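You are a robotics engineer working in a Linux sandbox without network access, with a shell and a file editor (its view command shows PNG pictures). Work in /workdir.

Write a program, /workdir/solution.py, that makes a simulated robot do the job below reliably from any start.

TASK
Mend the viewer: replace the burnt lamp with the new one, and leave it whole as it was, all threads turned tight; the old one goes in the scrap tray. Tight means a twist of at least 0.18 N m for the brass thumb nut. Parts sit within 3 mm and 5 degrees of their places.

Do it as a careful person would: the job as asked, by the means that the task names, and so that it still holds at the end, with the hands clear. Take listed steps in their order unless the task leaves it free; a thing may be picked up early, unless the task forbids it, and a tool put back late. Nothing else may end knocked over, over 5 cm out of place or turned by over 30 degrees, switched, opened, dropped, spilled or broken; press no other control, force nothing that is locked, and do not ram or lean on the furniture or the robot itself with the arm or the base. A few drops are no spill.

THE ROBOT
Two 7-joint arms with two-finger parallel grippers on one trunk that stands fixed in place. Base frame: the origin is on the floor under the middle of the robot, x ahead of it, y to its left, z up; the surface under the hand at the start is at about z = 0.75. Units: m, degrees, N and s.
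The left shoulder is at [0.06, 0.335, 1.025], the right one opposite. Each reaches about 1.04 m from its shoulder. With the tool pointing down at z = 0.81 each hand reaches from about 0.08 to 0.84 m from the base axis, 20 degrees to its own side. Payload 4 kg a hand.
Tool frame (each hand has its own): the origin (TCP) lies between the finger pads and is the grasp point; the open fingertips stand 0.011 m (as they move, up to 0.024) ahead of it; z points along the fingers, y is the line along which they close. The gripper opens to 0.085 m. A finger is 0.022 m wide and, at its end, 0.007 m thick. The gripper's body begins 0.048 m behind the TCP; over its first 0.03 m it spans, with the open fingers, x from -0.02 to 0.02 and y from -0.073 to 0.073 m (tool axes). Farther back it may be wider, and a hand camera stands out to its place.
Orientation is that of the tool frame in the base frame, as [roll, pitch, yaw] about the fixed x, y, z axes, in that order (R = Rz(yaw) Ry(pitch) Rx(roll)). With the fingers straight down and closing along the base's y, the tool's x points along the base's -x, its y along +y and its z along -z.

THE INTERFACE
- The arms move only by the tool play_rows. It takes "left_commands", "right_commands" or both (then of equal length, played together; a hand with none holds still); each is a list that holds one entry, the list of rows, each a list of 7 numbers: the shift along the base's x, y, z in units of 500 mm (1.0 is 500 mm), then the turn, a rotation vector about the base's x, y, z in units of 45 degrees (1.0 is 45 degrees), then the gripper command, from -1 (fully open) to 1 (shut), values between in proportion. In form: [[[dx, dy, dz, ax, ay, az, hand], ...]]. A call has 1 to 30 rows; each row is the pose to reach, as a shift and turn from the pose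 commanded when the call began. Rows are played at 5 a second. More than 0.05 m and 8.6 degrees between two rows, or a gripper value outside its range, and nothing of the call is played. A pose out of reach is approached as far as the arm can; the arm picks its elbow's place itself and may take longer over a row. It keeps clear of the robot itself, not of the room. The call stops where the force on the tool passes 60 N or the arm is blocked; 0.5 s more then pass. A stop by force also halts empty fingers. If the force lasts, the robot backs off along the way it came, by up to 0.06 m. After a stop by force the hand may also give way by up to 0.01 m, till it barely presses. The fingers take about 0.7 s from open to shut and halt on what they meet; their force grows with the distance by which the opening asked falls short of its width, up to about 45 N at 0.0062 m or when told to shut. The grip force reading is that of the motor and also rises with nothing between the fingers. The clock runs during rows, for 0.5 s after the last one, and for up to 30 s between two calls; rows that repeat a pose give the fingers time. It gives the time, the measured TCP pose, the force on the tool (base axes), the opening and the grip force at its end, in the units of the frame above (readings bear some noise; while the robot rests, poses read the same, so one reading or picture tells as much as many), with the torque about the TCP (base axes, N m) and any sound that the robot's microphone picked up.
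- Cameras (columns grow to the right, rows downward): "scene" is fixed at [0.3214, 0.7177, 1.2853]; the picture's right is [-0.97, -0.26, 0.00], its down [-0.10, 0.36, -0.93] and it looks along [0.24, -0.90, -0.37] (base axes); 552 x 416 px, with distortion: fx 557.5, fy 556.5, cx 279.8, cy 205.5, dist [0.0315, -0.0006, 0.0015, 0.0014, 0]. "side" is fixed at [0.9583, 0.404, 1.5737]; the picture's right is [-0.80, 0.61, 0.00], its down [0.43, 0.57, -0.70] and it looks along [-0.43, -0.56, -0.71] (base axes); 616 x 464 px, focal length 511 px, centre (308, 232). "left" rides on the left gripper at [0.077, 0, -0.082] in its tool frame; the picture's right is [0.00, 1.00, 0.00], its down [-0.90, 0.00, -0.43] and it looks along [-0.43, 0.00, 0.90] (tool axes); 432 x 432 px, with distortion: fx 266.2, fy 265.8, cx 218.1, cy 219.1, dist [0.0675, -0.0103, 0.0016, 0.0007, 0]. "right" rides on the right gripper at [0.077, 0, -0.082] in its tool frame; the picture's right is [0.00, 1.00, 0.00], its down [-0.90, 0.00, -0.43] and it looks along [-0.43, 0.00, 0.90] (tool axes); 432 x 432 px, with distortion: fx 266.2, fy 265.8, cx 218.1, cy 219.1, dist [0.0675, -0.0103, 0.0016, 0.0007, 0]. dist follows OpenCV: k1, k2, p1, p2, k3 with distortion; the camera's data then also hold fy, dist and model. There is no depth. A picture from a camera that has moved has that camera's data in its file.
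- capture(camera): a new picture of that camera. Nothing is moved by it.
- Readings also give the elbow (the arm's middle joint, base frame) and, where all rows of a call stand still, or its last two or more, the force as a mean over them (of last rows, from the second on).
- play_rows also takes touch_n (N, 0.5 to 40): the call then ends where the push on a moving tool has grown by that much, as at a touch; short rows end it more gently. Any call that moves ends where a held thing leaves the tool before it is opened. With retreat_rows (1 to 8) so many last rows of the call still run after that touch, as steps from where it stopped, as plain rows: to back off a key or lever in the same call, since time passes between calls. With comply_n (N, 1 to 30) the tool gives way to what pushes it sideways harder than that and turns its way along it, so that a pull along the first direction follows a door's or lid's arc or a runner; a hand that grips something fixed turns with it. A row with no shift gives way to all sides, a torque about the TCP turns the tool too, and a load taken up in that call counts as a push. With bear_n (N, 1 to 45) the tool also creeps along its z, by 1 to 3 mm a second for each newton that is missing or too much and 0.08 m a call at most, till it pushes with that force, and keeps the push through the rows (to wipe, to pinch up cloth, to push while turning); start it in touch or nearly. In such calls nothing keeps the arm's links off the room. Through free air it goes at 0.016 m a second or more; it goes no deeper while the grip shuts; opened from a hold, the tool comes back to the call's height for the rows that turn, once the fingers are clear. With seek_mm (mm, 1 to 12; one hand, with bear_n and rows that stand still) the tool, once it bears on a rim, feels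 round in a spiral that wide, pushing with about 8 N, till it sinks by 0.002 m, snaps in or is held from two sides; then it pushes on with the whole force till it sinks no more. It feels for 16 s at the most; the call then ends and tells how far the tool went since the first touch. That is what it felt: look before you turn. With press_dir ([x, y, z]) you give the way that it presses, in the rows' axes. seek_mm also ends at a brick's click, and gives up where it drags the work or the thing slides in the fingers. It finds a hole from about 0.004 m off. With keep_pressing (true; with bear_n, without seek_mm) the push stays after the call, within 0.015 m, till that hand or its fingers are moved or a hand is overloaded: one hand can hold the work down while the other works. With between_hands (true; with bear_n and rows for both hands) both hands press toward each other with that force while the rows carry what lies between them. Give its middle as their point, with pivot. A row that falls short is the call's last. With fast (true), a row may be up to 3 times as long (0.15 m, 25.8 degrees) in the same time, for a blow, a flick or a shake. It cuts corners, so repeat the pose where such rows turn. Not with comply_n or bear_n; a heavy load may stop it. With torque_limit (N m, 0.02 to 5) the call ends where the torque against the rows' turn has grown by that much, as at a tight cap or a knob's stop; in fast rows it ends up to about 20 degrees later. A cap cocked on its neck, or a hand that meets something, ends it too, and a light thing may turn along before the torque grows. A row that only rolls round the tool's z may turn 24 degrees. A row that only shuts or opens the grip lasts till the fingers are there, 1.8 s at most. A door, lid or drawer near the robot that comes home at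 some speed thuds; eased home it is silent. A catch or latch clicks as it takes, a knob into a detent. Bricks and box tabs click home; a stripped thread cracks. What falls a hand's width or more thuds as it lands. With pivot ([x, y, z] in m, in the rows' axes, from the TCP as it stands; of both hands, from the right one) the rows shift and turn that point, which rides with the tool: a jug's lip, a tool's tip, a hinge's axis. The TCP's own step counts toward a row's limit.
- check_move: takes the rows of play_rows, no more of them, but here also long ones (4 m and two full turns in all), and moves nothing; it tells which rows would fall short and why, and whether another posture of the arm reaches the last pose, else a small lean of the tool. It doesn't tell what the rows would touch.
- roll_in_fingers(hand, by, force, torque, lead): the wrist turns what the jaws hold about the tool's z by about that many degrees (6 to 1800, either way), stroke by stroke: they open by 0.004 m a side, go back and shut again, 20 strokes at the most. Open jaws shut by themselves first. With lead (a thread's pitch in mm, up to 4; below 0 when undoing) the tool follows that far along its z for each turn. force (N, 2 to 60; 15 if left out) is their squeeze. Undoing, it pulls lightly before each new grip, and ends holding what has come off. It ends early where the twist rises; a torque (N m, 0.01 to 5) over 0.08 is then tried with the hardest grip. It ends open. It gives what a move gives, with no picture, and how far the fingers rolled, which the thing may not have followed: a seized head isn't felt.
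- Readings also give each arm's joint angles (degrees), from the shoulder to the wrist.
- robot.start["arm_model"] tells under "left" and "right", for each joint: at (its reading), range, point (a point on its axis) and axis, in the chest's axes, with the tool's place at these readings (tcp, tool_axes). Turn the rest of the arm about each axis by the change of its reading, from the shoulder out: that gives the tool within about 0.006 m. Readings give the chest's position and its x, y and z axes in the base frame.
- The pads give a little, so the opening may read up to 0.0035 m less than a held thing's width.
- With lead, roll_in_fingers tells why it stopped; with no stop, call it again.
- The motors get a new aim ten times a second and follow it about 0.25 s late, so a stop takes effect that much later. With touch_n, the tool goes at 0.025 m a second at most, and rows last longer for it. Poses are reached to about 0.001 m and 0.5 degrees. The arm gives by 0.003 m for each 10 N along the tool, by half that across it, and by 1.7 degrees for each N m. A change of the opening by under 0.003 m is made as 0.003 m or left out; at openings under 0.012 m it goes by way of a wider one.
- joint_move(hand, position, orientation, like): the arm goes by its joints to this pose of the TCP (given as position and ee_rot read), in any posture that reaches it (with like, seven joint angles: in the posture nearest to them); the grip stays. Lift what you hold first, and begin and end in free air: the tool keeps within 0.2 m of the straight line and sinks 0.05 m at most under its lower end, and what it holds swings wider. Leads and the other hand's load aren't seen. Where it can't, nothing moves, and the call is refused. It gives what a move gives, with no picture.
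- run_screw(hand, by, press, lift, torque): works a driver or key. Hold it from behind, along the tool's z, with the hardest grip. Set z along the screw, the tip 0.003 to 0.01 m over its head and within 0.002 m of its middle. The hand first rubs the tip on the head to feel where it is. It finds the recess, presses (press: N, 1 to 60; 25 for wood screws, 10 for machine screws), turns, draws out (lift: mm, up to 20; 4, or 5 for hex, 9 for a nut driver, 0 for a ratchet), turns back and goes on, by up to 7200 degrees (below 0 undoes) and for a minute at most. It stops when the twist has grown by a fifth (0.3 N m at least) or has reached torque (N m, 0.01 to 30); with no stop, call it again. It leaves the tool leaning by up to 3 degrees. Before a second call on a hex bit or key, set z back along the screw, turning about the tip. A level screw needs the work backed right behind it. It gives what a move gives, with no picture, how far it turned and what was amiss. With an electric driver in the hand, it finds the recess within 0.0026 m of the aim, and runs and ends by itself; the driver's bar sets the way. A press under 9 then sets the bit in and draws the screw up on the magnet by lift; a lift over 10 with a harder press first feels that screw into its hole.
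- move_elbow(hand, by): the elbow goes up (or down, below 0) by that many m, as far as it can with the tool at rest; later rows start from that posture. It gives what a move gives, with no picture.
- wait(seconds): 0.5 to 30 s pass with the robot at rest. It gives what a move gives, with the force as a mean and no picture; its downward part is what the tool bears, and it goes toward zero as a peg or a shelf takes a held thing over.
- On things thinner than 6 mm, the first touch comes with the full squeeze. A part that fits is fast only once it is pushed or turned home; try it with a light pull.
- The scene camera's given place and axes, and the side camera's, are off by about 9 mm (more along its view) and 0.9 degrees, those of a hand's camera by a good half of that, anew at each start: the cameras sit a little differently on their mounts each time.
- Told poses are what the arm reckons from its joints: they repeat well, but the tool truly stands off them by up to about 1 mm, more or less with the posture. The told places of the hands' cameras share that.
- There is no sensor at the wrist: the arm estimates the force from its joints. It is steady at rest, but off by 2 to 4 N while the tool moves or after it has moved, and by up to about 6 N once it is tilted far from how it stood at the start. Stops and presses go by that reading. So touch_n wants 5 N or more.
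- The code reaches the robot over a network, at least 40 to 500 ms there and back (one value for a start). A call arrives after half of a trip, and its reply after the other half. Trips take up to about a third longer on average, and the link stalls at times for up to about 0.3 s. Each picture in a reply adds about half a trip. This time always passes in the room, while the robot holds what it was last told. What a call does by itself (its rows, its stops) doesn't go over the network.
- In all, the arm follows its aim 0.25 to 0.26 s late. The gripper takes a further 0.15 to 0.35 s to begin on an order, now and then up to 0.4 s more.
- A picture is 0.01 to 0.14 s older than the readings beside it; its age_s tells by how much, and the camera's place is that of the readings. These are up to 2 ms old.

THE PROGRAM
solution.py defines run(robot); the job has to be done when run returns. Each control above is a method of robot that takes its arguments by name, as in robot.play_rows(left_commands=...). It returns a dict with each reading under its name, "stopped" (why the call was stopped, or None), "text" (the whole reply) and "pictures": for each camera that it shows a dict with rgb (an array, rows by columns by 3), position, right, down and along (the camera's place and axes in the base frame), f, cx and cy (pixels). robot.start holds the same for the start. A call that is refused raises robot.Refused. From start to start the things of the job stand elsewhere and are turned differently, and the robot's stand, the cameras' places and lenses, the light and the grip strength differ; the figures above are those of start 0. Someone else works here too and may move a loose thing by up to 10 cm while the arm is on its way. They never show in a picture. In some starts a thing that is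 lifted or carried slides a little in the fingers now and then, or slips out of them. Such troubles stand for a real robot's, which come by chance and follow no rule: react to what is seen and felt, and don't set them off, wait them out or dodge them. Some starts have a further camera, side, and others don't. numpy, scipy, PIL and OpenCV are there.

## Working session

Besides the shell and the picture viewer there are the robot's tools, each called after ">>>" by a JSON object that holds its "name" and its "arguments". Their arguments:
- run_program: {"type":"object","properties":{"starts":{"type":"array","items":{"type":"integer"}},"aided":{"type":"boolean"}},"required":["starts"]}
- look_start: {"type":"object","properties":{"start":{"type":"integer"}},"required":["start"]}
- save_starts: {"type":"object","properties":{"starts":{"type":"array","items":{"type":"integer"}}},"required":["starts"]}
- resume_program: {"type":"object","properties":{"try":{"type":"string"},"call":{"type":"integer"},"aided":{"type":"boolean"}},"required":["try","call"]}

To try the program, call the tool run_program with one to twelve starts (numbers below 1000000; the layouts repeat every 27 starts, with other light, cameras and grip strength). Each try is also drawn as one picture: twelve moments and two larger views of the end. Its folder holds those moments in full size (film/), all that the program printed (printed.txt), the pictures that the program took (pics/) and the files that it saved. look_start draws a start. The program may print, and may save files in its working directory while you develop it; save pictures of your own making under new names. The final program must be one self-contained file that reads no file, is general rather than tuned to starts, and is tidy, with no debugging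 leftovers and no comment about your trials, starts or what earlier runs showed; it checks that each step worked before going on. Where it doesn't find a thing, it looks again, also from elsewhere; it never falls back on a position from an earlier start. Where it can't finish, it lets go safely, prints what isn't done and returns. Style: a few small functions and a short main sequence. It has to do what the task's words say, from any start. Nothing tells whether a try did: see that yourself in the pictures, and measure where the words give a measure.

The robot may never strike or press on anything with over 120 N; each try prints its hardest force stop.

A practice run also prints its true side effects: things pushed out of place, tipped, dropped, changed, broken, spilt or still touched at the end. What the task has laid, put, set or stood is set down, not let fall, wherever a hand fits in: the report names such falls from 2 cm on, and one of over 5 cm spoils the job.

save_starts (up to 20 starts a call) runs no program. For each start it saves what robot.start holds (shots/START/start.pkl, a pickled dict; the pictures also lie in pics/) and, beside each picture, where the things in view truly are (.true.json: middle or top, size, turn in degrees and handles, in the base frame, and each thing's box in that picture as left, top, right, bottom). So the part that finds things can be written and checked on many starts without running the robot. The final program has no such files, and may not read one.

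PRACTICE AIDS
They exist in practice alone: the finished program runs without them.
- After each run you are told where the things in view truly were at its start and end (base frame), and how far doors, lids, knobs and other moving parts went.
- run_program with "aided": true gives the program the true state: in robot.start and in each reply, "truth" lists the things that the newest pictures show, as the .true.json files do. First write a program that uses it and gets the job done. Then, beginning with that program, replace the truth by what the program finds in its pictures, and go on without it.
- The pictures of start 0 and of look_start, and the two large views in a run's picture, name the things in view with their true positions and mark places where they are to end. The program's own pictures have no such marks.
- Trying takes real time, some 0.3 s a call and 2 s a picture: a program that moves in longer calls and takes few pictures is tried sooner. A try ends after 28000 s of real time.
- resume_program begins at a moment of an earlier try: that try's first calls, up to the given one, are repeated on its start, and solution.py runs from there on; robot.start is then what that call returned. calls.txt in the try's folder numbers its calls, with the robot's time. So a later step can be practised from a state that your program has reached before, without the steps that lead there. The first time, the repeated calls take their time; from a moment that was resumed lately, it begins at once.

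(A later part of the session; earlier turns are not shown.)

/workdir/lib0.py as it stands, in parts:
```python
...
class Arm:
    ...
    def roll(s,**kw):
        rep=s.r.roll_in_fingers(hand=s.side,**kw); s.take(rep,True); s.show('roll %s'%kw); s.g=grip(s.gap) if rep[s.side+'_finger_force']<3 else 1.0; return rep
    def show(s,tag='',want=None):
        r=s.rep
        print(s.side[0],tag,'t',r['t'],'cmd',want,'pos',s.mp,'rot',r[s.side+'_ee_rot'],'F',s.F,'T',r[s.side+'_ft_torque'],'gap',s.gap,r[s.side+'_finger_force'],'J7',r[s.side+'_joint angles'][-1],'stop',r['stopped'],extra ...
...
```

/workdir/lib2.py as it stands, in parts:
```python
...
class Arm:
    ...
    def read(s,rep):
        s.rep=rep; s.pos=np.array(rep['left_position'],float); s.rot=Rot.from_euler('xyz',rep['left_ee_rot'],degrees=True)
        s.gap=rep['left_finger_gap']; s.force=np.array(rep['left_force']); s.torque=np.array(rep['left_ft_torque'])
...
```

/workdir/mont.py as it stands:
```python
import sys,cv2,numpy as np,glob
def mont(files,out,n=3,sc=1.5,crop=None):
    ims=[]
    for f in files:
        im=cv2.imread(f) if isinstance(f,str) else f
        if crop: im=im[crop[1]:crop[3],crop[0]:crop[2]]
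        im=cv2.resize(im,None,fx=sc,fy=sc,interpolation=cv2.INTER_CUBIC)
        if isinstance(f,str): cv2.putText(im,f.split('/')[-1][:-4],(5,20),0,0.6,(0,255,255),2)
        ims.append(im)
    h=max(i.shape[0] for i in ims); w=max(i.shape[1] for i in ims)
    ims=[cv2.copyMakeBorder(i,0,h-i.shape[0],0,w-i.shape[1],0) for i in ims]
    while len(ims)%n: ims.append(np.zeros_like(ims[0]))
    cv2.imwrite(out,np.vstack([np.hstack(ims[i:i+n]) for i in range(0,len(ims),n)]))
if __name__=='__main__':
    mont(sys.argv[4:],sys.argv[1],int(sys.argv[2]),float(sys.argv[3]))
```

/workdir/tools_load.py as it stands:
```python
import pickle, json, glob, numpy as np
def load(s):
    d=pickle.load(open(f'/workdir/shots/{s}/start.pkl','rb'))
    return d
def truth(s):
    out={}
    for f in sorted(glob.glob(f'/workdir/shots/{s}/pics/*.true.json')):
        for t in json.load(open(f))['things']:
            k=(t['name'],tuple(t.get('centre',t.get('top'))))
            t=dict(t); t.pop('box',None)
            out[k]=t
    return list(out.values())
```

View /workdir/v/a.jpg

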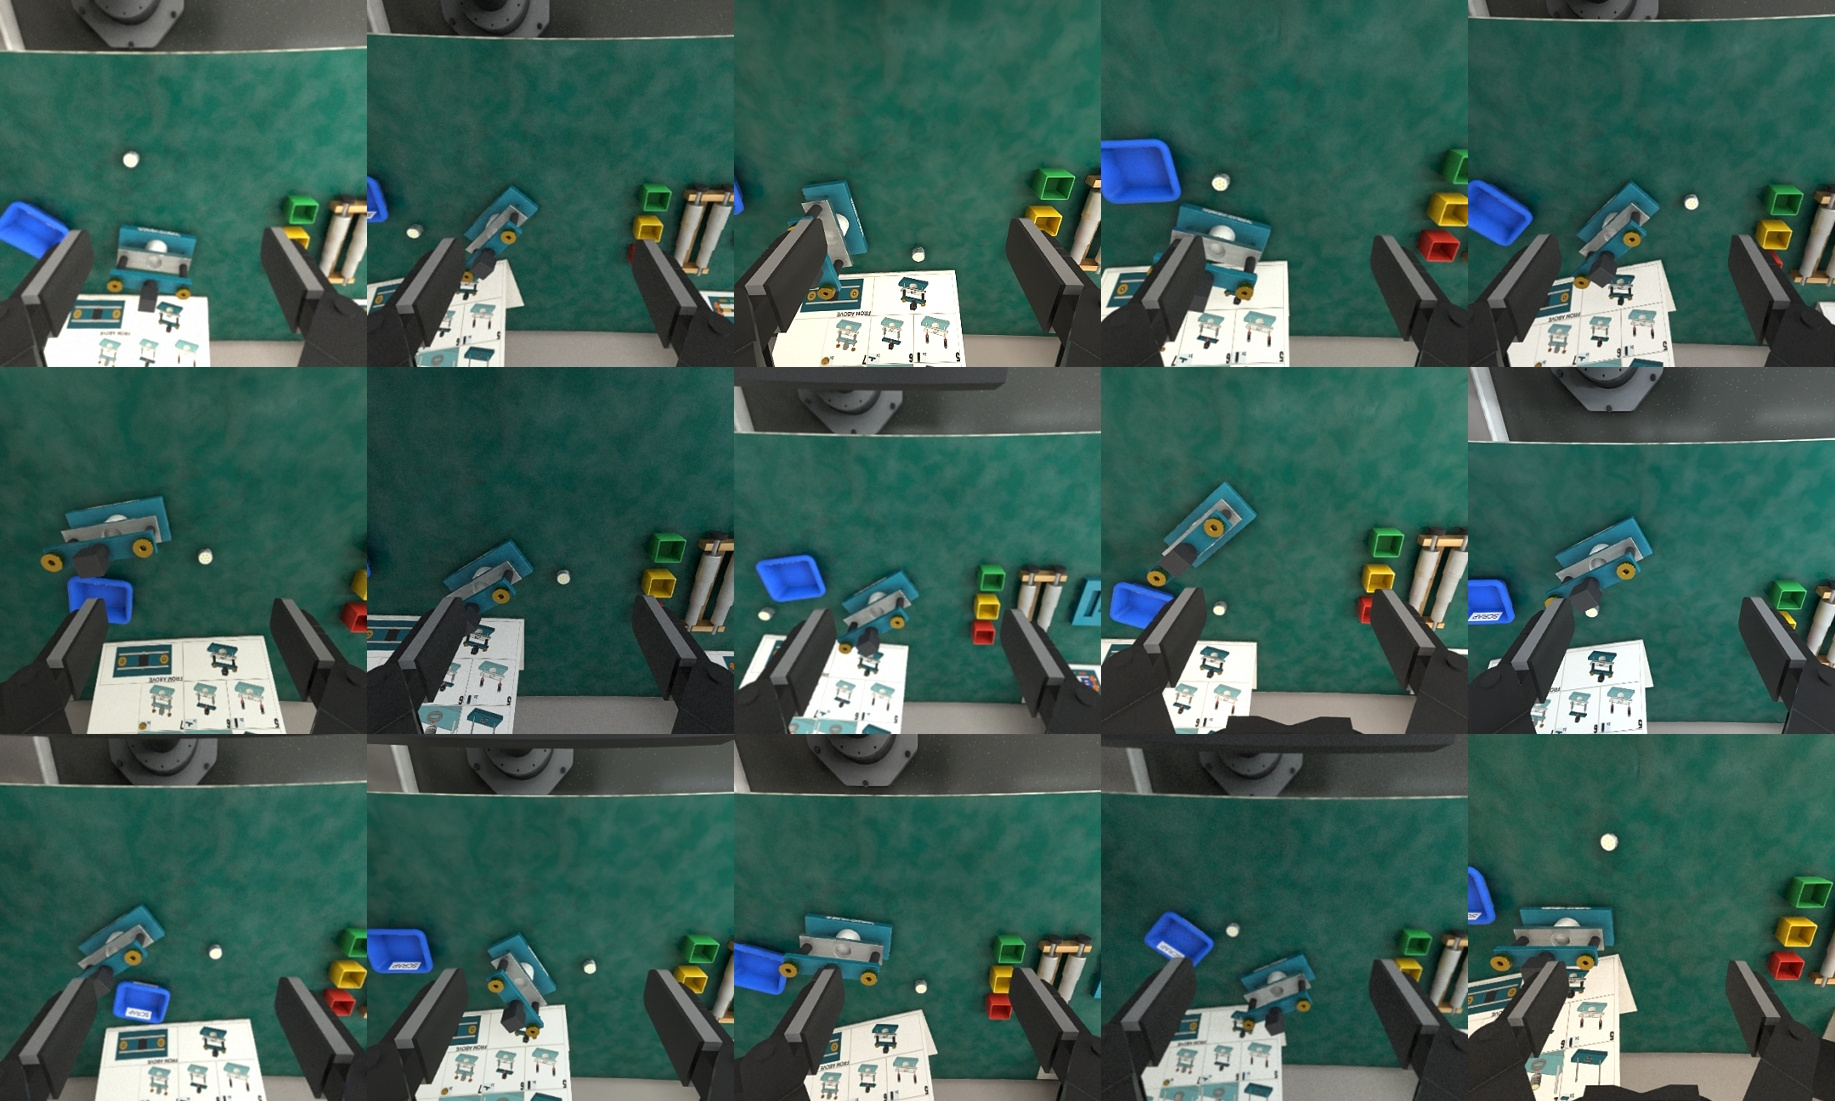

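```bash
cd /workdir && cat > /tmp/c.py <<'E'
from tools_load import *
import cv2
from mont import mont
def classes(rgb):
    h,s,v=cv2.split(cv2.cvtColor(cv2.GaussianBlur(rgb.astype(np.float32)/255,(0,0),1.0),cv2.COLOR_RGB2HSV))
    green=(abs(h-165)<25)&(s>0.35); h0,s0,v0=(np.median(c[green]) for c in (h,s,v))
    return dict(table=(abs(h-h0)<13)&(s>0.25),teal=(abs(h-h0-27)<14)&(s>0.35),blue=(abs(h-228)<18)&(s>0.5),brass=(abs(h-45)<17)&(s>0.45)&(v>0.7*v0),white=(s<0.25)&(v>1.15*v0),black=(s<0.35)&(v<0.9*v0)),(h0,s0,v0)
col=dict(table=(0,90,0),teal=(200,200,0),blue=(255,0,0),brass=(0,220,255),white=(255,255,255),black=(90,90,90))
ims=[];st=[]
for s in range(27):
    for c in ('left','right'):
        rgb=load(s)['pictures'][c]['rgb']; m,t=classes(rgb); st.append(t)
        if c=='left' and s in (1,4,11,13,16,24):
            o=np.zeros_like(rgb); o[:]=(0,0,200)
            for k in col: o[m[k]]=col[k]
            ims.append(o)
for f in ('121','131','167','183','194','208'):
    rgb=cv2.imread(f'runs/007_start10/pics/{f}_left.png')[...,::-1]; m,t=classes(rgb); o=np.zeros_like(rgb); o[:]=(0,0,200)
    for k in col: o[m[k]]=col[k]
    ims.append(o)
print(np.percentile(st,[0,10,50,90,100],axis=0)); mont(ims,'v/a.jpg',4,0.9)
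E
PYTHONPATH=. python3 /tmp/c.py
```

```text
Traceback (most recent call last):
  File "/tmp/c.py", line 2, in <module>
    import cv2
ModuleNotFoundError: No module named 'cv2'
```

View /workdir/v/a.jpg

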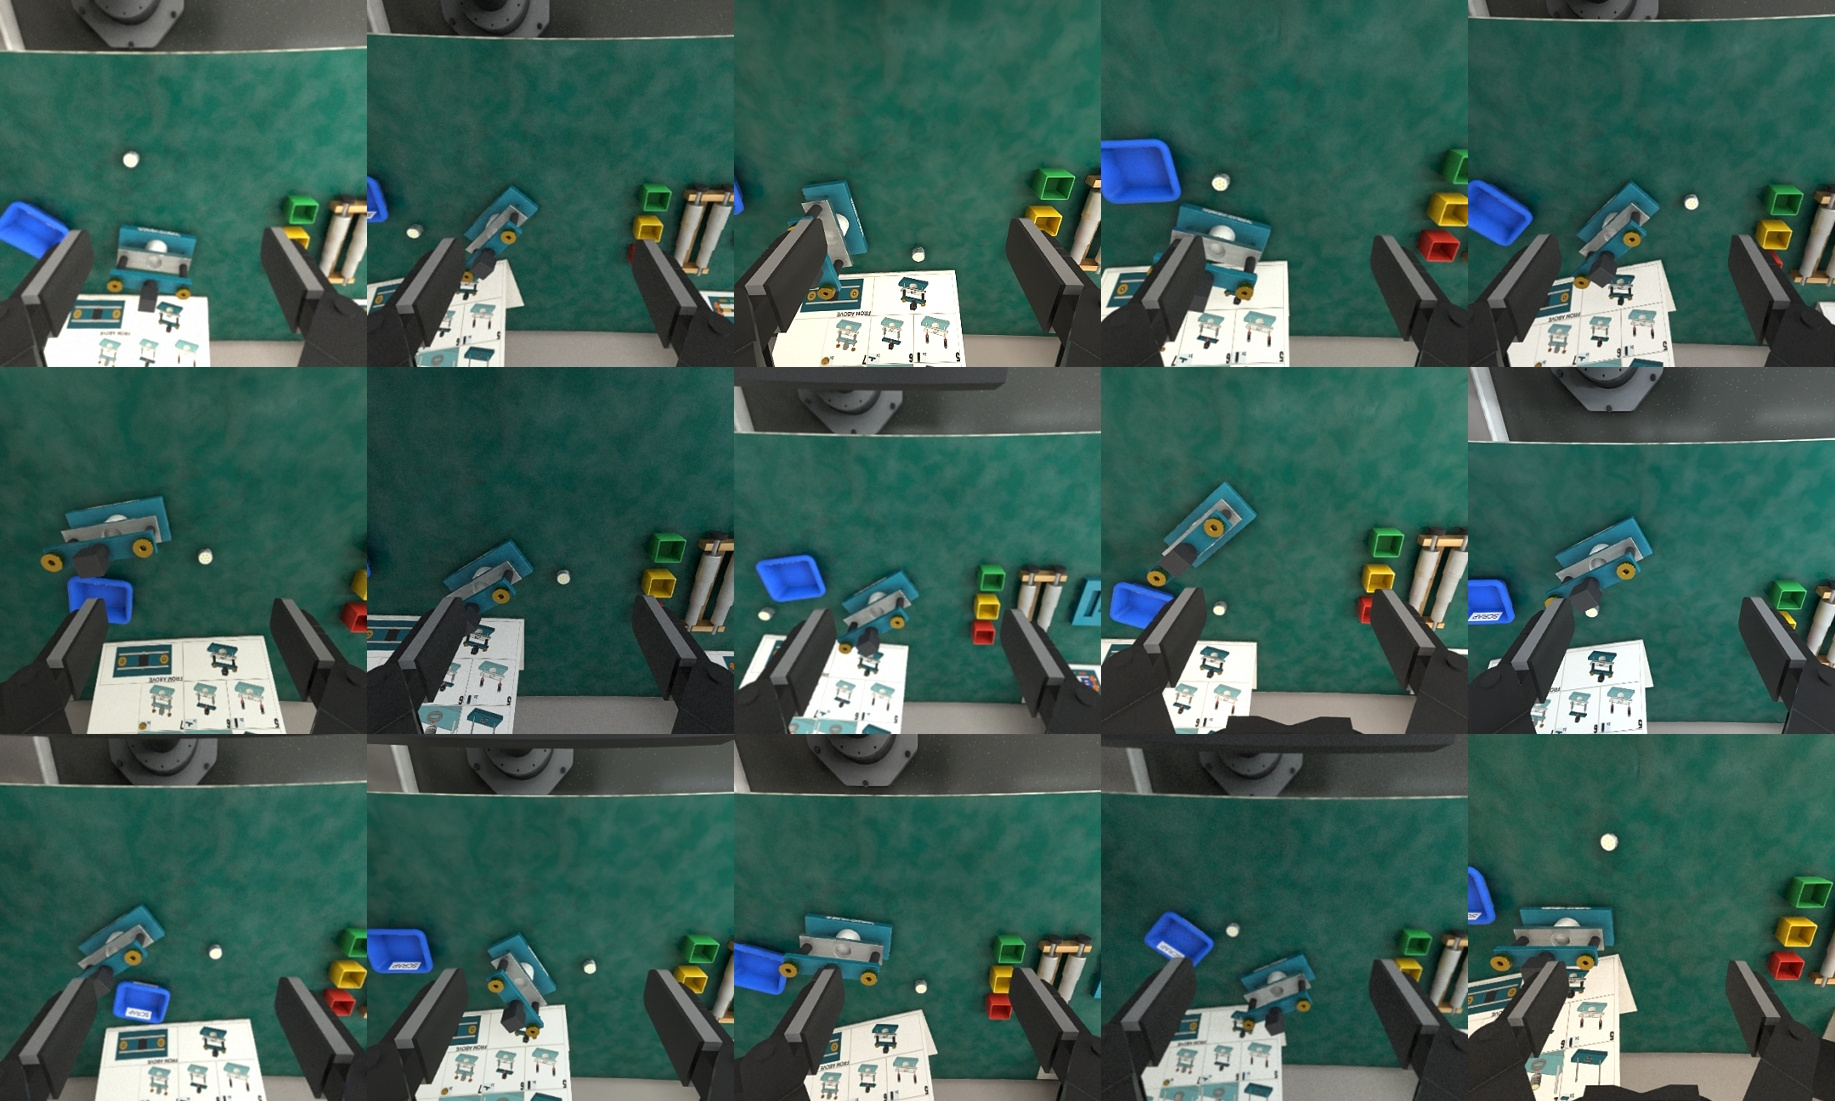

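```bash
cd /workdir && cp /tmp/c.py c1.py && python3 c1.py
```

```text
[[160.09701538   0.50257045   0.25627705]
 [161.91847229   0.5293102    0.30827628]
 [164.32665253   0.54467466   0.34486637]
 [167.69278717   0.56895898   0.38810222]
 [170.53982544   0.59636182   0.439744  ]]
```

View /workdir/v/a.jpg

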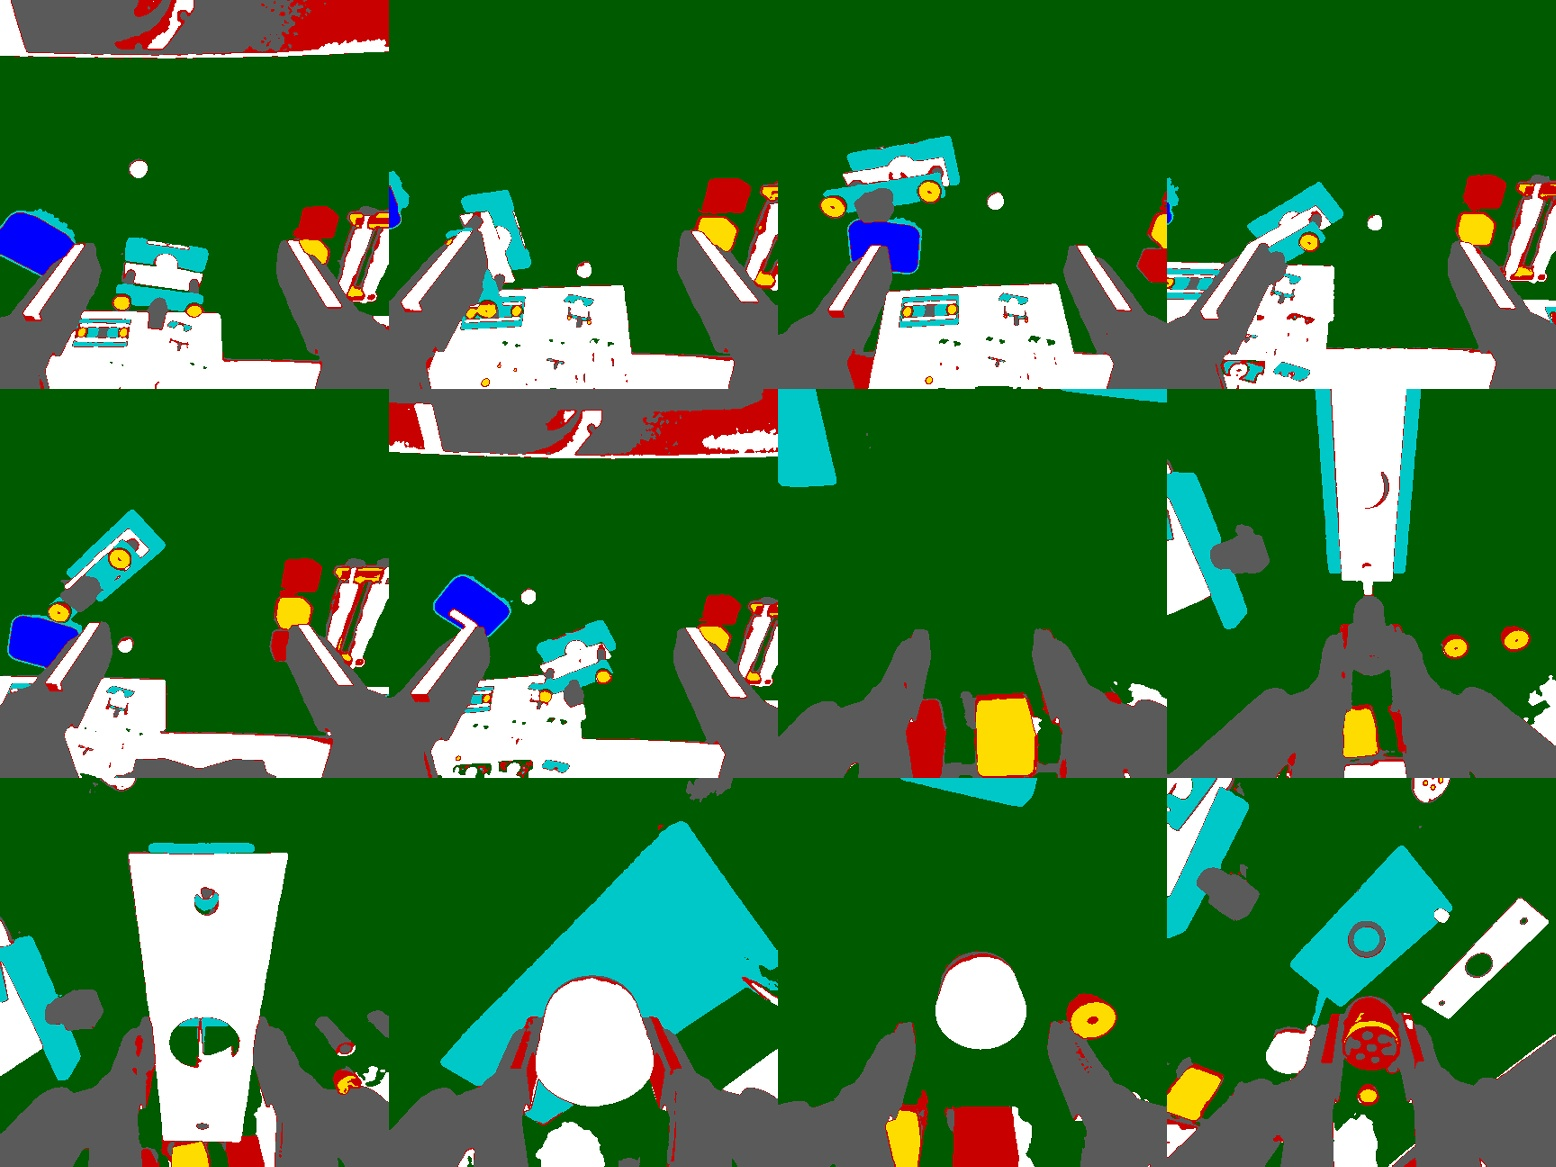

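```bash
cd /workdir && ls runs/007_start10/pics | head -5; cat runs/007_start10/pics/107_left.json; echo; head -c 700 runs/007_start10/pics/107_left.true.json; echo; ls runs/003_start0/pics/*.png runs/004_start0/pics/*.png runs/006_start12/pics/*.png | sed 's#runs/##; s#/pics/#:#' | tr '\n' ' '
```

```text
104_scene.json
104_scene.png
107_left.json
107_left.png
110_left.json
{"position": [0.5128, -0.0055, 1.0367], "right": [-0.985, 0.172, 0.0017], "down": [0.1558, 0.8874, 0.4341], "along": [0.0731, 0.4278, -0.9009], "f": 266.2, "cx": 218.1, "cy": 219.1, "fy": 265.8, "dist": [0.0675, -0.0103, 0.0016, 0.0007, 0], "model": "radial", "age_s": 0.049}

003_start0:000_left.png 003_start0:000_right.png 003_start0:000_scene.png 003_start0:000_side.png 003_start0:005_right.png 003_start0:008_right.png 003_start0:012_right.png 003_start0:015_right.png 003_start0:019_right.png 003_start0:022_right.png 003_start0:026_right.png 003_start0:028_right.png 003_start0:031_right.png 003_start0:033_right.png 003_start0:038_right.png 003_start0:040_right.png 003_start0:042_right.png 004_start0:000_left.png 004_start0:000_right.png 004_start0:000_scene.png 004_start0:000_side.png 004_start0:005_right.png 004_start0:007_right.png 004_start0:008_scene.png 004_start0:010_right.png 004_start0:013_right.png 004_start0:016_right.png 004_start0:019_right.png 004_start0:020_scene.png 004_start0:021_side.png 006_start12:000_left.png 006_start12:000_right.png 006_start12:000_scene.png 006_start12:000_side.png 006_start12:031_left.png 006_start12:038_left.png 006_start12:041_left.png 006_start12:046_left.png 006_start12:048_left.png 006_start12:051_left.png 006_start12:077_left.png 006_start12:083_left.png 006_start12:089_left.png 006_start12:092_left.png 006_start12:097_left.png 006_start12:099_left.png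 006_start12:101_left.png 006_start12:103_scene.png head: cannot open 'runs/007_start10/pics/107_left.true.json' for reading: No such file or directory
```

```bash
mkdir -p /workdir/src && cd /workdir/src && cat > a_base.py <<'E'
"""Mend the viewer: take it apart, swap the lamp, build it up again and tighten the nuts.

The left arm does the work. Its hand camera finds the parts by fitting their known shapes to the
pictures, and a height map of the bench decides how the hand may stand and travel.
"""
import cv2
import numpy as np
from scipy import ndimage
from scipy.optimize import least_squares
from scipy.spatial.transform import Rotation as Rot

TABLE = 0.75
UP = np.array([0.0, 0.0, 1.0])
SHOULDER = np.array([0.06, 0.335, 1.025])
WRIST = np.array([0.0, 0.0, -0.3095])      # in the tool frame
PAD = np.array([0.0, 0.0, 0.012])          # where the pads bear, in the tool frame
REACH = 0.724                              # from the shoulder to the wrist
OPEN = 0.085
POST_X, POST_TOP = 0.07, 0.141             # in the viewer's frame
PITCH = 0.00125


class Failed(Exception):
    """A step did not work."""


# ---------------------------------------------------------------- geometry

def frame(position=(0, 0, 0), rot=Rot.identity()):
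    pose = np.eye(4)
    pose[:3, :3], pose[:3, 3] = rot.as_matrix(), position
    return pose


def twist(six):
    return frame(six[:3], Rot.from_rotvec(six[3:]))


def carry(pose, points):
    return np.asarray(points) @ pose[:3, :3].T + pose[:3, 3]


def spin(yaw):
    return Rot.from_euler('z', yaw, degrees=True)


def at(point, z):
    return np.array([point[0], point[1], z])


def heading(vector):
    return np.degrees(np.arctan2(vector[1], vector[0]))


def apart(a, b):
    return np.linalg.norm(np.subtract(a[:2], b[:2]))


def around(angles):
    return np.column_stack([np.cos(angles), np.sin(angles), 0 * angles])


class Solid:
    """An upright box (half sizes a, b) or cylinder (radius a) in a thing's own frame."""

    def __init__(self, colour, low, high, a, b=None, x=0.0, y=0.0, holes=(), wall=None):
        self.colour, self.wall = colour, wall or colour
        self.low, self.high, self.a, self.b, self.holes = low, high, a, b, holes
        self.middle = np.array([x, y, 0.0])
        if b:
            self.corners = np.array([[a, b, 0], [-a, b, 0], [-a, -b, 0], [a, -b, 0]])
        else:
            self.corners = a * around(np.arange(20) * np.pi / 10)
        self.sides = np.roll(self.corners, -1, axis=0) - self.corners
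        normals = np.cross(self.sides, UP) / np.linalg.norm(self.sides, axis=1)[:, None]
        self.normals = np.vstack([normals, UP, -UP])
        self.offsets = np.r_[np.sum(normals * (self.corners + self.middle), axis=1), high, -low]

    def hides(self, points, eye):
        """Which points the solid hides from the eye."""
        outside = points @ self.normals.T - self.offsets + 0.0003
        rate = (eye - points) @ self.normals.T
        crossing = -outside / np.where(abs(rate) < 1e-12, 1e-12, rate)
        enter = np.max(np.where(rate < 0, crossing, 0), axis=1)
        return enter < np.min(np.where(rate < 0, 1, crossing), axis=1)

    def rim(self, count):
        """Points round the outline, with its direction there."""
        if self.b:
            shares = (np.arange(count) + 0.5) / count
            points = self.corners[:, None] + shares[:, None] * self.sides[:, None]
            return points.reshape(-1, 3) + self.middle, np.repeat(self.sides, count, axis=0)
        ring = around(np.arange(3 * count) * 2 * np.pi / (3 * count))
        return self.a * ring + self.middle, np.cross(UP, ring)

    def edges(self, eye):
        """Points and directions of the edges and outlines that the eye may see."""
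        points, along = self.rim(10)
        lines = [(points + z * UP, along) for z in (self.low, self.high)]
        ring = around(np.arange(24) * np.pi / 12)
        for x, radius, z in self.holes:
            lines.append((radius * ring + self.middle + (x, 0, z), np.cross(UP, ring)))
        feet = self.corners
        if not self.b:
            grazing = np.arccos(min(1, self.a / apart(eye, self.middle)))
            feet = self.a * around(np.radians(heading(eye - self.middle)) + np.array([-grazing, grazing]))
        for z in np.arange(self.low + 0.002, self.high, max(0.004, (self.high - self.low) / 10)):
            lines.append((feet + self.middle + z * UP, feet * 0 + UP))
        return [np.vstack(part) for part in zip(*lines)]

    def faces(self):
        """Points on the faces, with the colour that each should show."""
        outline = self.rim(5)[0]
        inner = np.vstack([self.middle + share * (outline - self.middle) for share in (0.65, 0.85)])
        for x, radius, _ in self.holes:
            inner = inner[np.linalg.norm(inner - self.middle - (x, 0, 0), axis=1) > radius + 0.001]
        levels = np.linspace(self.low, self.high, 4)[1:3]
        return [(self.colour, np.vstack([inner + self.low * UP, inner + self.high * UP])),
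                (self.wall, np.vstack([outline + z * UP for z in levels]))]


def bored(radius, *levels, xs=(0.0,)):
    return [(x, radius, z) for x in xs for z in levels]


ENDS = (-POST_X, POST_X)
SHAPES = {
    'base': [Solid('teal', 0, 0.022, 0.095, 0.045),
             Solid('black', 0.022, 0.028, 0.022, holes=bored(0.016, 0.028))]
            + [Solid(None, 0.022, POST_TOP, 0.004, x=x) for x in ENDS],
    'tray': [Solid('blue', 0, 0.036, 0.046, 0.036), Solid('blue', 0.036, 0.04, 0.068, 0.058)],
    'new lamp': [Solid('pale', 0, 0.026, 0.015, wall='any')],
    'burnt lamp': [Solid('any', 0, 0.026, 0.015)],
    'diffuser': [Solid('pale', 0, 0.036, 0.027, holes=bored(0.023, 0))],
    'plate': [Solid('pale', 0, 0.012, 0.085, 0.025,
                    holes=bored(0.016, 0, 0.012) + bored(0.005, 0, 0.012, xs=ENDS))],
    'sleeve': [Solid('black', 0, 0.05, 0.01, holes=bored(0.005, 0, 0.05))],
    'bridge': [Solid('teal', 0, 0.012, 0.085, 0.018, holes=bored(0.005, 0, 0.012, xs=ENDS)),
               Solid('black', 0.012, 0.028, 0.014), Solid('black', 0.028, 0.062, 0.017, 0.017)],
    'nut': [Solid(None, 0, 0.005, 0.009),
            Solid('brass', 0.005, 0.015, 0.015, holes=bored(0.004, 0.015), wall='any')],
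}


def fingertip(gap):
    """How far the fingertips stand ahead of the TCP."""
    return np.sqrt(0.057 ** 2 - (gap / 2 - 0.005) ** 2) - 0.033


def fingers(gap):
    tip, wide = fingertip(gap), 0.05 + 0.27 * gap
    solids = [Solid(None, -0.08, -0.048, 0.02, 0.04)]
    for side in (-1, 1):
        for low, high, a, inner, outer in ((tip - 0.04, tip, 0.011, gap / 2, gap / 2 + 0.008),
                                           (-0.05, tip - 0.026, 0.014, gap / 2 + 0.002, gap / 2 + 0.024),
                                           (-0.08, -0.03, 0.02, gap / 2 + 0.004, wide)):
            solids.append(Solid(None, low, high, a, (outer - inner) / 2, y=side * (outer + inner) / 2))
    return solids


HOUSING = [Solid(None, -0.12, -0.076, 0.02, 0.025, x=0.082), Solid(None, -0.12, -0.076, 0.015, 0.022, x=-0.042),
           Solid(None, -0.3, -0.08, 0.045), Solid(None, -0.12, -0.09, 0.02, 0.025, x=0.045)]


class Thing:
    """Something on the bench. A part also knows its seat in the viewer's frame."""

    def __init__(self, name, seat=None, solids=None, pose=None):
        self.name, self.solids = name, solids or SHAPES[name]
        self.seat, self.pose = None if seat is None else frame(seat), pose
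        self.seated = seat is not None

    @property
    def place(self):
        return self.pose[:3, 3]

    def hides(self, points, eye):
        back = np.linalg.inv(self.pose)
        points, eye = carry(back, points), carry(back, eye)
        return np.any([solid.hides(points, eye) for solid in self.solids], axis=0)

E
cat > b_vision.py <<'E'

# ---------------------------------------------------------------- seeing

def colour_masks(rgb):
    smooth = cv2.GaussianBlur(rgb.astype(np.float32) / 255, (0, 0), 1.0)
    hue, sat, val = cv2.split(cv2.cvtColor(smooth, cv2.COLOR_RGB2HSV))
    green = (abs(hue - 163) < 17) & (sat > 0.3)
    mat_hue, mat_val = np.median(hue[green]), np.median(val[green])
    mat = (abs(hue - mat_hue) < 13) & (sat > 0.25)
    return {'mat': mat, 'any': ~mat,
            'teal': (abs(hue - mat_hue - 27) < 14) & (sat > 0.35),
            'blue': (abs(hue - 228) < 18) & (sat > 0.5),
            'brass': (abs(hue - 45) < 17) & (sat > 0.45) & (val > 0.7 * mat_val),
            'pale': ((sat < 0.25) | (abs(hue - 50) < 20) & (val > 1.8 * mat_val)) & (val > mat_val),
            'black': (sat < 0.35) & (val < 1.1 * mat_val)}


def sample(image, pixels):
    grid = np.moveaxis(pixels, -1, 0)[::-1]
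    return ndimage.map_coordinates(image, grid, order=1, output=np.float32)


class Picture:
    """A picture from the hand camera. The mount's error is shared by all pictures."""

    def __init__(self, shot, tool_pose, gap, mount):
        axes = np.column_stack([shot['right'], shot['down'], shot['along']])
        self.told, self.mount = frame(shot['position'], Rot.from_matrix(axes)), mount
        self.focal, self.centre = np.array([shot['f'], shot['fy']]), np.array([shot['cx'], shot['cy']])
        self.dist, self.size = np.array(shot['dist'], float), np.array(shot['rgb'].shape[1::-1])
        self.hand = Thing('hand', solids=fingers(gap), pose=tool_pose)
        self.masks = {name: mask.astype(np.uint8) for name, mask in colour_masks(shot['rgb']).items()}
        self.tones = cv2.split(cv2.GaussianBlur(np.sqrt(shot['rgb'].astype(np.float32) / 255), (0, 0), 0.8))

    @property
    def camera(self):
        return self.told @ self.mount

    def project(self, points, camera=None):
        local = carry(np.linalg.inv(self.camera if camera is None else camera), points)
        x, y = np.moveaxis(np.clip(local[..., :2] / np.maximum(local[..., 2:], 1e-3), -1.2, 1.2), -1, 0)
        k1, k2, p1, p2 = self.dist[:4]
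        r2 = x * x + y * y
        gain = 1 + r2 * (k1 + r2 * k2) + 2 * (p1 * y + p2 * x)
        return np.stack([x * gain + p2 * r2, y * gain + p1 * r2], axis=-1) * self.focal + self.centre

    def at_height(self, pixel, z):
        flat = cv2.undistortPoints(np.array([[(pixel - self.centre) / self.focal]]), np.eye(3), self.dist)
        eye, ray = self.camera[:3, 3], self.camera[:3, :3] @ np.append(flat, 1)
        return eye + ray * (z - eye[2]) / ray[2]

    def shows(self, points, things):
        pixels = self.project(points)
        seen = np.all((pixels > 3) & (pixels < self.size - 4), axis=1)
        for thing in [self.hand, *things]:
            seen &= ~thing.hides(points, self.camera[:3, 3])
        return seen

    def edges(self, group, others):
        """The group's visible edge points and the directions across them in the picture."""
        points, along = [], []
        for thing in group:
            for solid in thing.solids:
                spots, ways = solid.edges(carry(np.linalg.inv(thing.pose), self.camera[:3, 3]))
                points.append(carry(thing.pose, spots))
                along.append(ways @ thing.pose[:3, :3].T)
        points, along = np.vstack(points), np.vstack(along)
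        seen = self.shows(points, group + others)
        step = self.project(points[seen] + 1e-4 * along[seen]) - self.project(points[seen])
        return points[seen], step[:, ::-1] * (1, -1) / (np.linalg.norm(step, axis=1)[:, None] + 1e-12)

    def faces(self, group, others):
        """The group's visible face points, by colour."""
        found = {}
        for thing in group:
            for colour, spots in (face for solid in thing.solids for face in solid.faces() if face[0]):
                found.setdefault(colour, []).append(carry(thing.pose, spots))
        found = {colour: np.vstack(spots) for colour, spots in found.items()}
        return {colour: spots[self.shows(spots, group + others)] for colour, spots in found.items()}

    def contrast(self, pixels, across):
        """How sharply the colour changes across these pixels."""
        return np.sqrt(sum((sample(tone, pixels + across) - sample(tone, pixels - across)) ** 2
                           for tone in self.tones))

    def nearest_edges(self, pixels, across, span):
        """The edge pixel that best matches each pixel, and how clear it is (0 to 1)."""
        steps = np.arange(-span - 1, span + 1.1, 0.5)
        profile = self.contrast(pixels[:, None] + steps[:, None] * across[:, None], across[:, None] * 0.75)
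        before, middle, after = profile[:, :-2], profile[:, 1:-1], profile[:, 2:]
        clear = np.where((middle >= before) & (middle > after), middle ** 2 / (middle ** 2 + 0.03 ** 2), 0)
        best = np.arange(len(pixels)), np.argmax(clear * np.exp(-0.5 * (steps[1:-1] / span) ** 2), axis=1)
        bend = np.minimum(before[best] - 2 * middle[best] + after[best], -1e-9)
        shift = steps[1:-1][best[1]] + np.clip(0.25 * (before[best] - after[best]) / bend, -0.5, 0.5)
        return pixels + shift[:, None] * across, clear[best]


def refine(pictures, group, others, slack, axes=None, spans=(5, 3, 2), mount_slack=0):
    """Move the group (and the camera's mount) till its edges match the pictures.

    slack gives the likely error of the shift and the turn, in the given axes or the base's.
    """
    axes = frame(group[0].place) if axes is None else axes
    back, slack = np.linalg.inv(axes), np.r_[slack, np.zeros(6) + mount_slack]
    free = np.flatnonzero(slack)
    starts, mounted = [thing.pose for thing in group], pictures[0].mount.copy()
    motion, guess = np.eye(4), np.zeros(len(free))

    def moved(values):
        full = np.zeros(12)
        full[free] = values * slack[free]
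        return axes @ twist(full[:6]) @ back, mounted @ twist(full[6:])

    def misfit(values):
        body, mount = moved(values)
        return np.concatenate([0.5 * values] + [
            clear * np.sum((picture.project(carry(body, points), picture.told @ mount) - found) * across, axis=1)
            for picture, points, across, found, clear in matches])

    for span in spans:
        matches = []
        for picture in pictures:
            points, across = picture.edges(group, others)
            matches.append((picture, carry(np.linalg.inv(motion), points), across,
                            *picture.nearest_edges(picture.project(points), across, span)))
        guess = least_squares(misfit, guess, loss='cauchy', f_scale=0.3 * span, max_nfev=12).x
        motion, pictures[0].mount[:] = moved(guess)
        for thing, start in zip(group, starts):
            thing.pose = motion @ start
    return agreement(pictures, group, others)


def agreement(pictures, group, others):
    """The share of the group's edges that the pictures show, times the share of its colours."""
    edges, colours = [], []
    for picture in pictures:
        points, across = picture.edges(group, others)
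        pixels = picture.project(points)
        found, clear = picture.nearest_edges(pixels, across, 1.5)
        edges.append(clear * np.exp(-0.5 * np.sum((found - pixels) ** 2, axis=1) / 1.5 ** 2))
        colours += [sample(picture.masks[colour], picture.project(spots))
                    for colour, spots in picture.faces(group, others).items()]
    edges, colours = np.concatenate(edges), np.concatenate(colours)
    return edges.sum() / (len(edges) + 3) * colours.sum() / (len(colours) + 1)


def sweep(pictures, group, others, radius, step=0.002):
    """Slide the group over the level to where its edges and colours match best."""
    steps = np.arange(-radius, radius + 1e-6, step)
    shifts = np.array([(x, y, 0) for x in steps for y in steps])[:, None]
    edges, colours = [], []
    for picture in pictures:
        points, across = picture.edges(group, others)
        few = slice(None, None, 1 + len(points) // 80)
        change = picture.contrast(picture.project(points[few] + shifts), across[few] * 2)
        edges.append(change / (change + 0.08))
        colours += [sample(picture.masks[colour], picture.project(spots[::1 + len(spots) // 40] + shifts))
                    for colour, spots in picture.faces(group, others).items()]
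    edges, colours = np.hstack(edges), np.hstack(colours)
    scores = edges.sum(axis=1) / (edges.shape[1] + 3) * colours.sum(axis=1) / (colours.shape[1] + 1)
    for thing in group:
        thing.pose = frame(shifts[np.argmax(scores), 0]) @ thing.pose
    return scores.max()


def blobs(picture, colour, z, least):
    """Places, at this height, of the patches of a colour that cover at least this area."""
    count, _, stats, middles = cv2.connectedComponentsWithStats(
        cv2.morphologyEx(picture.masks[colour], cv2.MORPH_OPEN, np.ones((3, 3))))
    for area, middle in zip(stats[1:count, cv2.CC_STAT_AREA], middles[1:count]):
        place = picture.at_height(middle, z)
        area = area * np.sum((place - picture.camera[:3, 3]) ** 2) / picture.focal.prod()
        if least < area < 30 * least:
            yield place

E
cd .. && cat > off.py <<'E'
"""offline helpers"""
import json,cv2,numpy as np,glob,os,re
from mont import mont
G={}
def loadsrc(names=None):
    src=''.join(open(f).read() for f in sorted(glob.glob('/workdir/src/[a-y]_*.py')))
    exec(compile(src,'src','exec'),G); return G
loadsrc(); globals().update(G)
np.set_printoptions(suppress=True,precision=4,linewidth=200)
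NOM=None
def shot(path):
    d=json.load(open(path[:-4]+'.json')); d['rgb']=cv2.imread(path)[...,::-1].copy(); return d
def tool_of(d):
    cam=frame(d['position'],Rot.from_matrix(np.column_stack([d['right'],d['down'],d['along']])))
    a=np.arctan2(0.077,0.16); m=np.column_stack([[0,1,0],[-np.cos(a),0,-np.sin(a)],[-np.sin(a),0,np.cos(a)]])
    return cam@np.linalg.inv(frame([0.077,0,-0.082],Rot.from_matrix(m)))
def pic(path,gap,mount):
    d=shot(path); p=Picture(d,tool_of(d),gap,mount); p.rgb=d['rgb']; return p
def draw(p,group,others=(),sc=2,crop=None,hand=False):
    im=cv2.resize(p.rgb[...,::-1],None,fx=sc,fy=sc,interpolation=cv2.INTER_CUBIC)
    im=(255*(im/255.)**0.75).astype(np.uint8)
    pts,_=p.edges(list(group),list(others)); px=(p.project(pts)+0.5)*sc-0.5
    for q in px: cv2.circle(im,tuple(int(v*16) for v in q),16,(0,0,255),-1,cv2.LINE_AA,4)
    if hand:
        for s in p.hand.solids:
            for q in (p.project(carry(p.hand.pose,s.edges(np.array([1,0,0.]))[0]))+0.5)*sc: cv2.circle(im,tuple(int(v) for v in q),1,(255,0,255),-1)
    if crop:
        c=px.mean(0).astype(int) if len(px) else np.array(im.shape[:2])//2; im=cv2.getRectSubPix(im,(crop,crop),tuple(map(float,c)))
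    return im
def viewer(x,y,yaw,names=('diffuser','plate','sleeve','bridge','nut')):
    b=Thing('base',pose=frame([x,y,TABLE],spin(yaw))); g=[b]
    for n,s in [('burnt lamp',(0,0,.022)),('diffuser',(0,0,.022)),('plate',(0,0,.058)),('sleeve',(.07,0,.07)),('sleeve',(-.07,0,.07)),('bridge',(0,0,.12)),('nut',(.07,0,.132)),('nut',(-.07,0,.132))]:
        if n in names: t=Thing(n,s); t.pose=b.pose@t.seat; g.append(t)
    return g
E
python3 - <<'E'
from off import *
import time
d=shot('runs/006_start12/pics/000_left.png'); print(tool_of(d)); 
from tools_load import load; print(load(12)['left_position'],load(12)['left_ee_rot'])
mount=np.eye(4)
ps=[pic('runs/003_start0/pics/%03d_right.png'%k,0.085,mount) for k in (5,8,12,15,19,22,26,28,31,33,38,40,42)]
g=viewer(0.482,-0.01,-60)
for p in ps: print(p.hand.place, len(p.edges(g,[])[0]))
mont([draw(p,g,sc=1,hand=True) for p in ps[:12]],'v/a.jpg',4,1)
E
```

```text
[[-1.      0.0006 -0.0051  0.4067]
 [ 0.0006  1.     -0.0008  0.2145]
 [ 0.0051 -0.0008 -1.      1.1144]
 [ 0.      0.      0.      1.    ]]
[0.4064, 0.2146, 1.1152] [180.0, 0.0, -180.0]
[ 0.7398 -0.1998  1.0006] 0
[ 0.7202 -0.1996  0.929 ] 0
[ 0.7399 -0.0997  0.9993] 0
[ 0.7206 -0.0996  0.9295] 0
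[0.7405 0.0001 0.9997] 0
[0.7206 0.0005 0.9289] 0
[ 0.4889 -0.0099  0.99  ] 377
[ 0.4199 -0.0503  0.9496] 389
[ 0.4189 -0.0503  0.8396] 156
[ 0.4198 -0.0498  0.7897] 72
[ 0.5996 -0.2151  0.8394] 2
[ 0.5998 -0.2151  0.7903] 0
[ 0.5996 -0.2147  0.7648] 0
```

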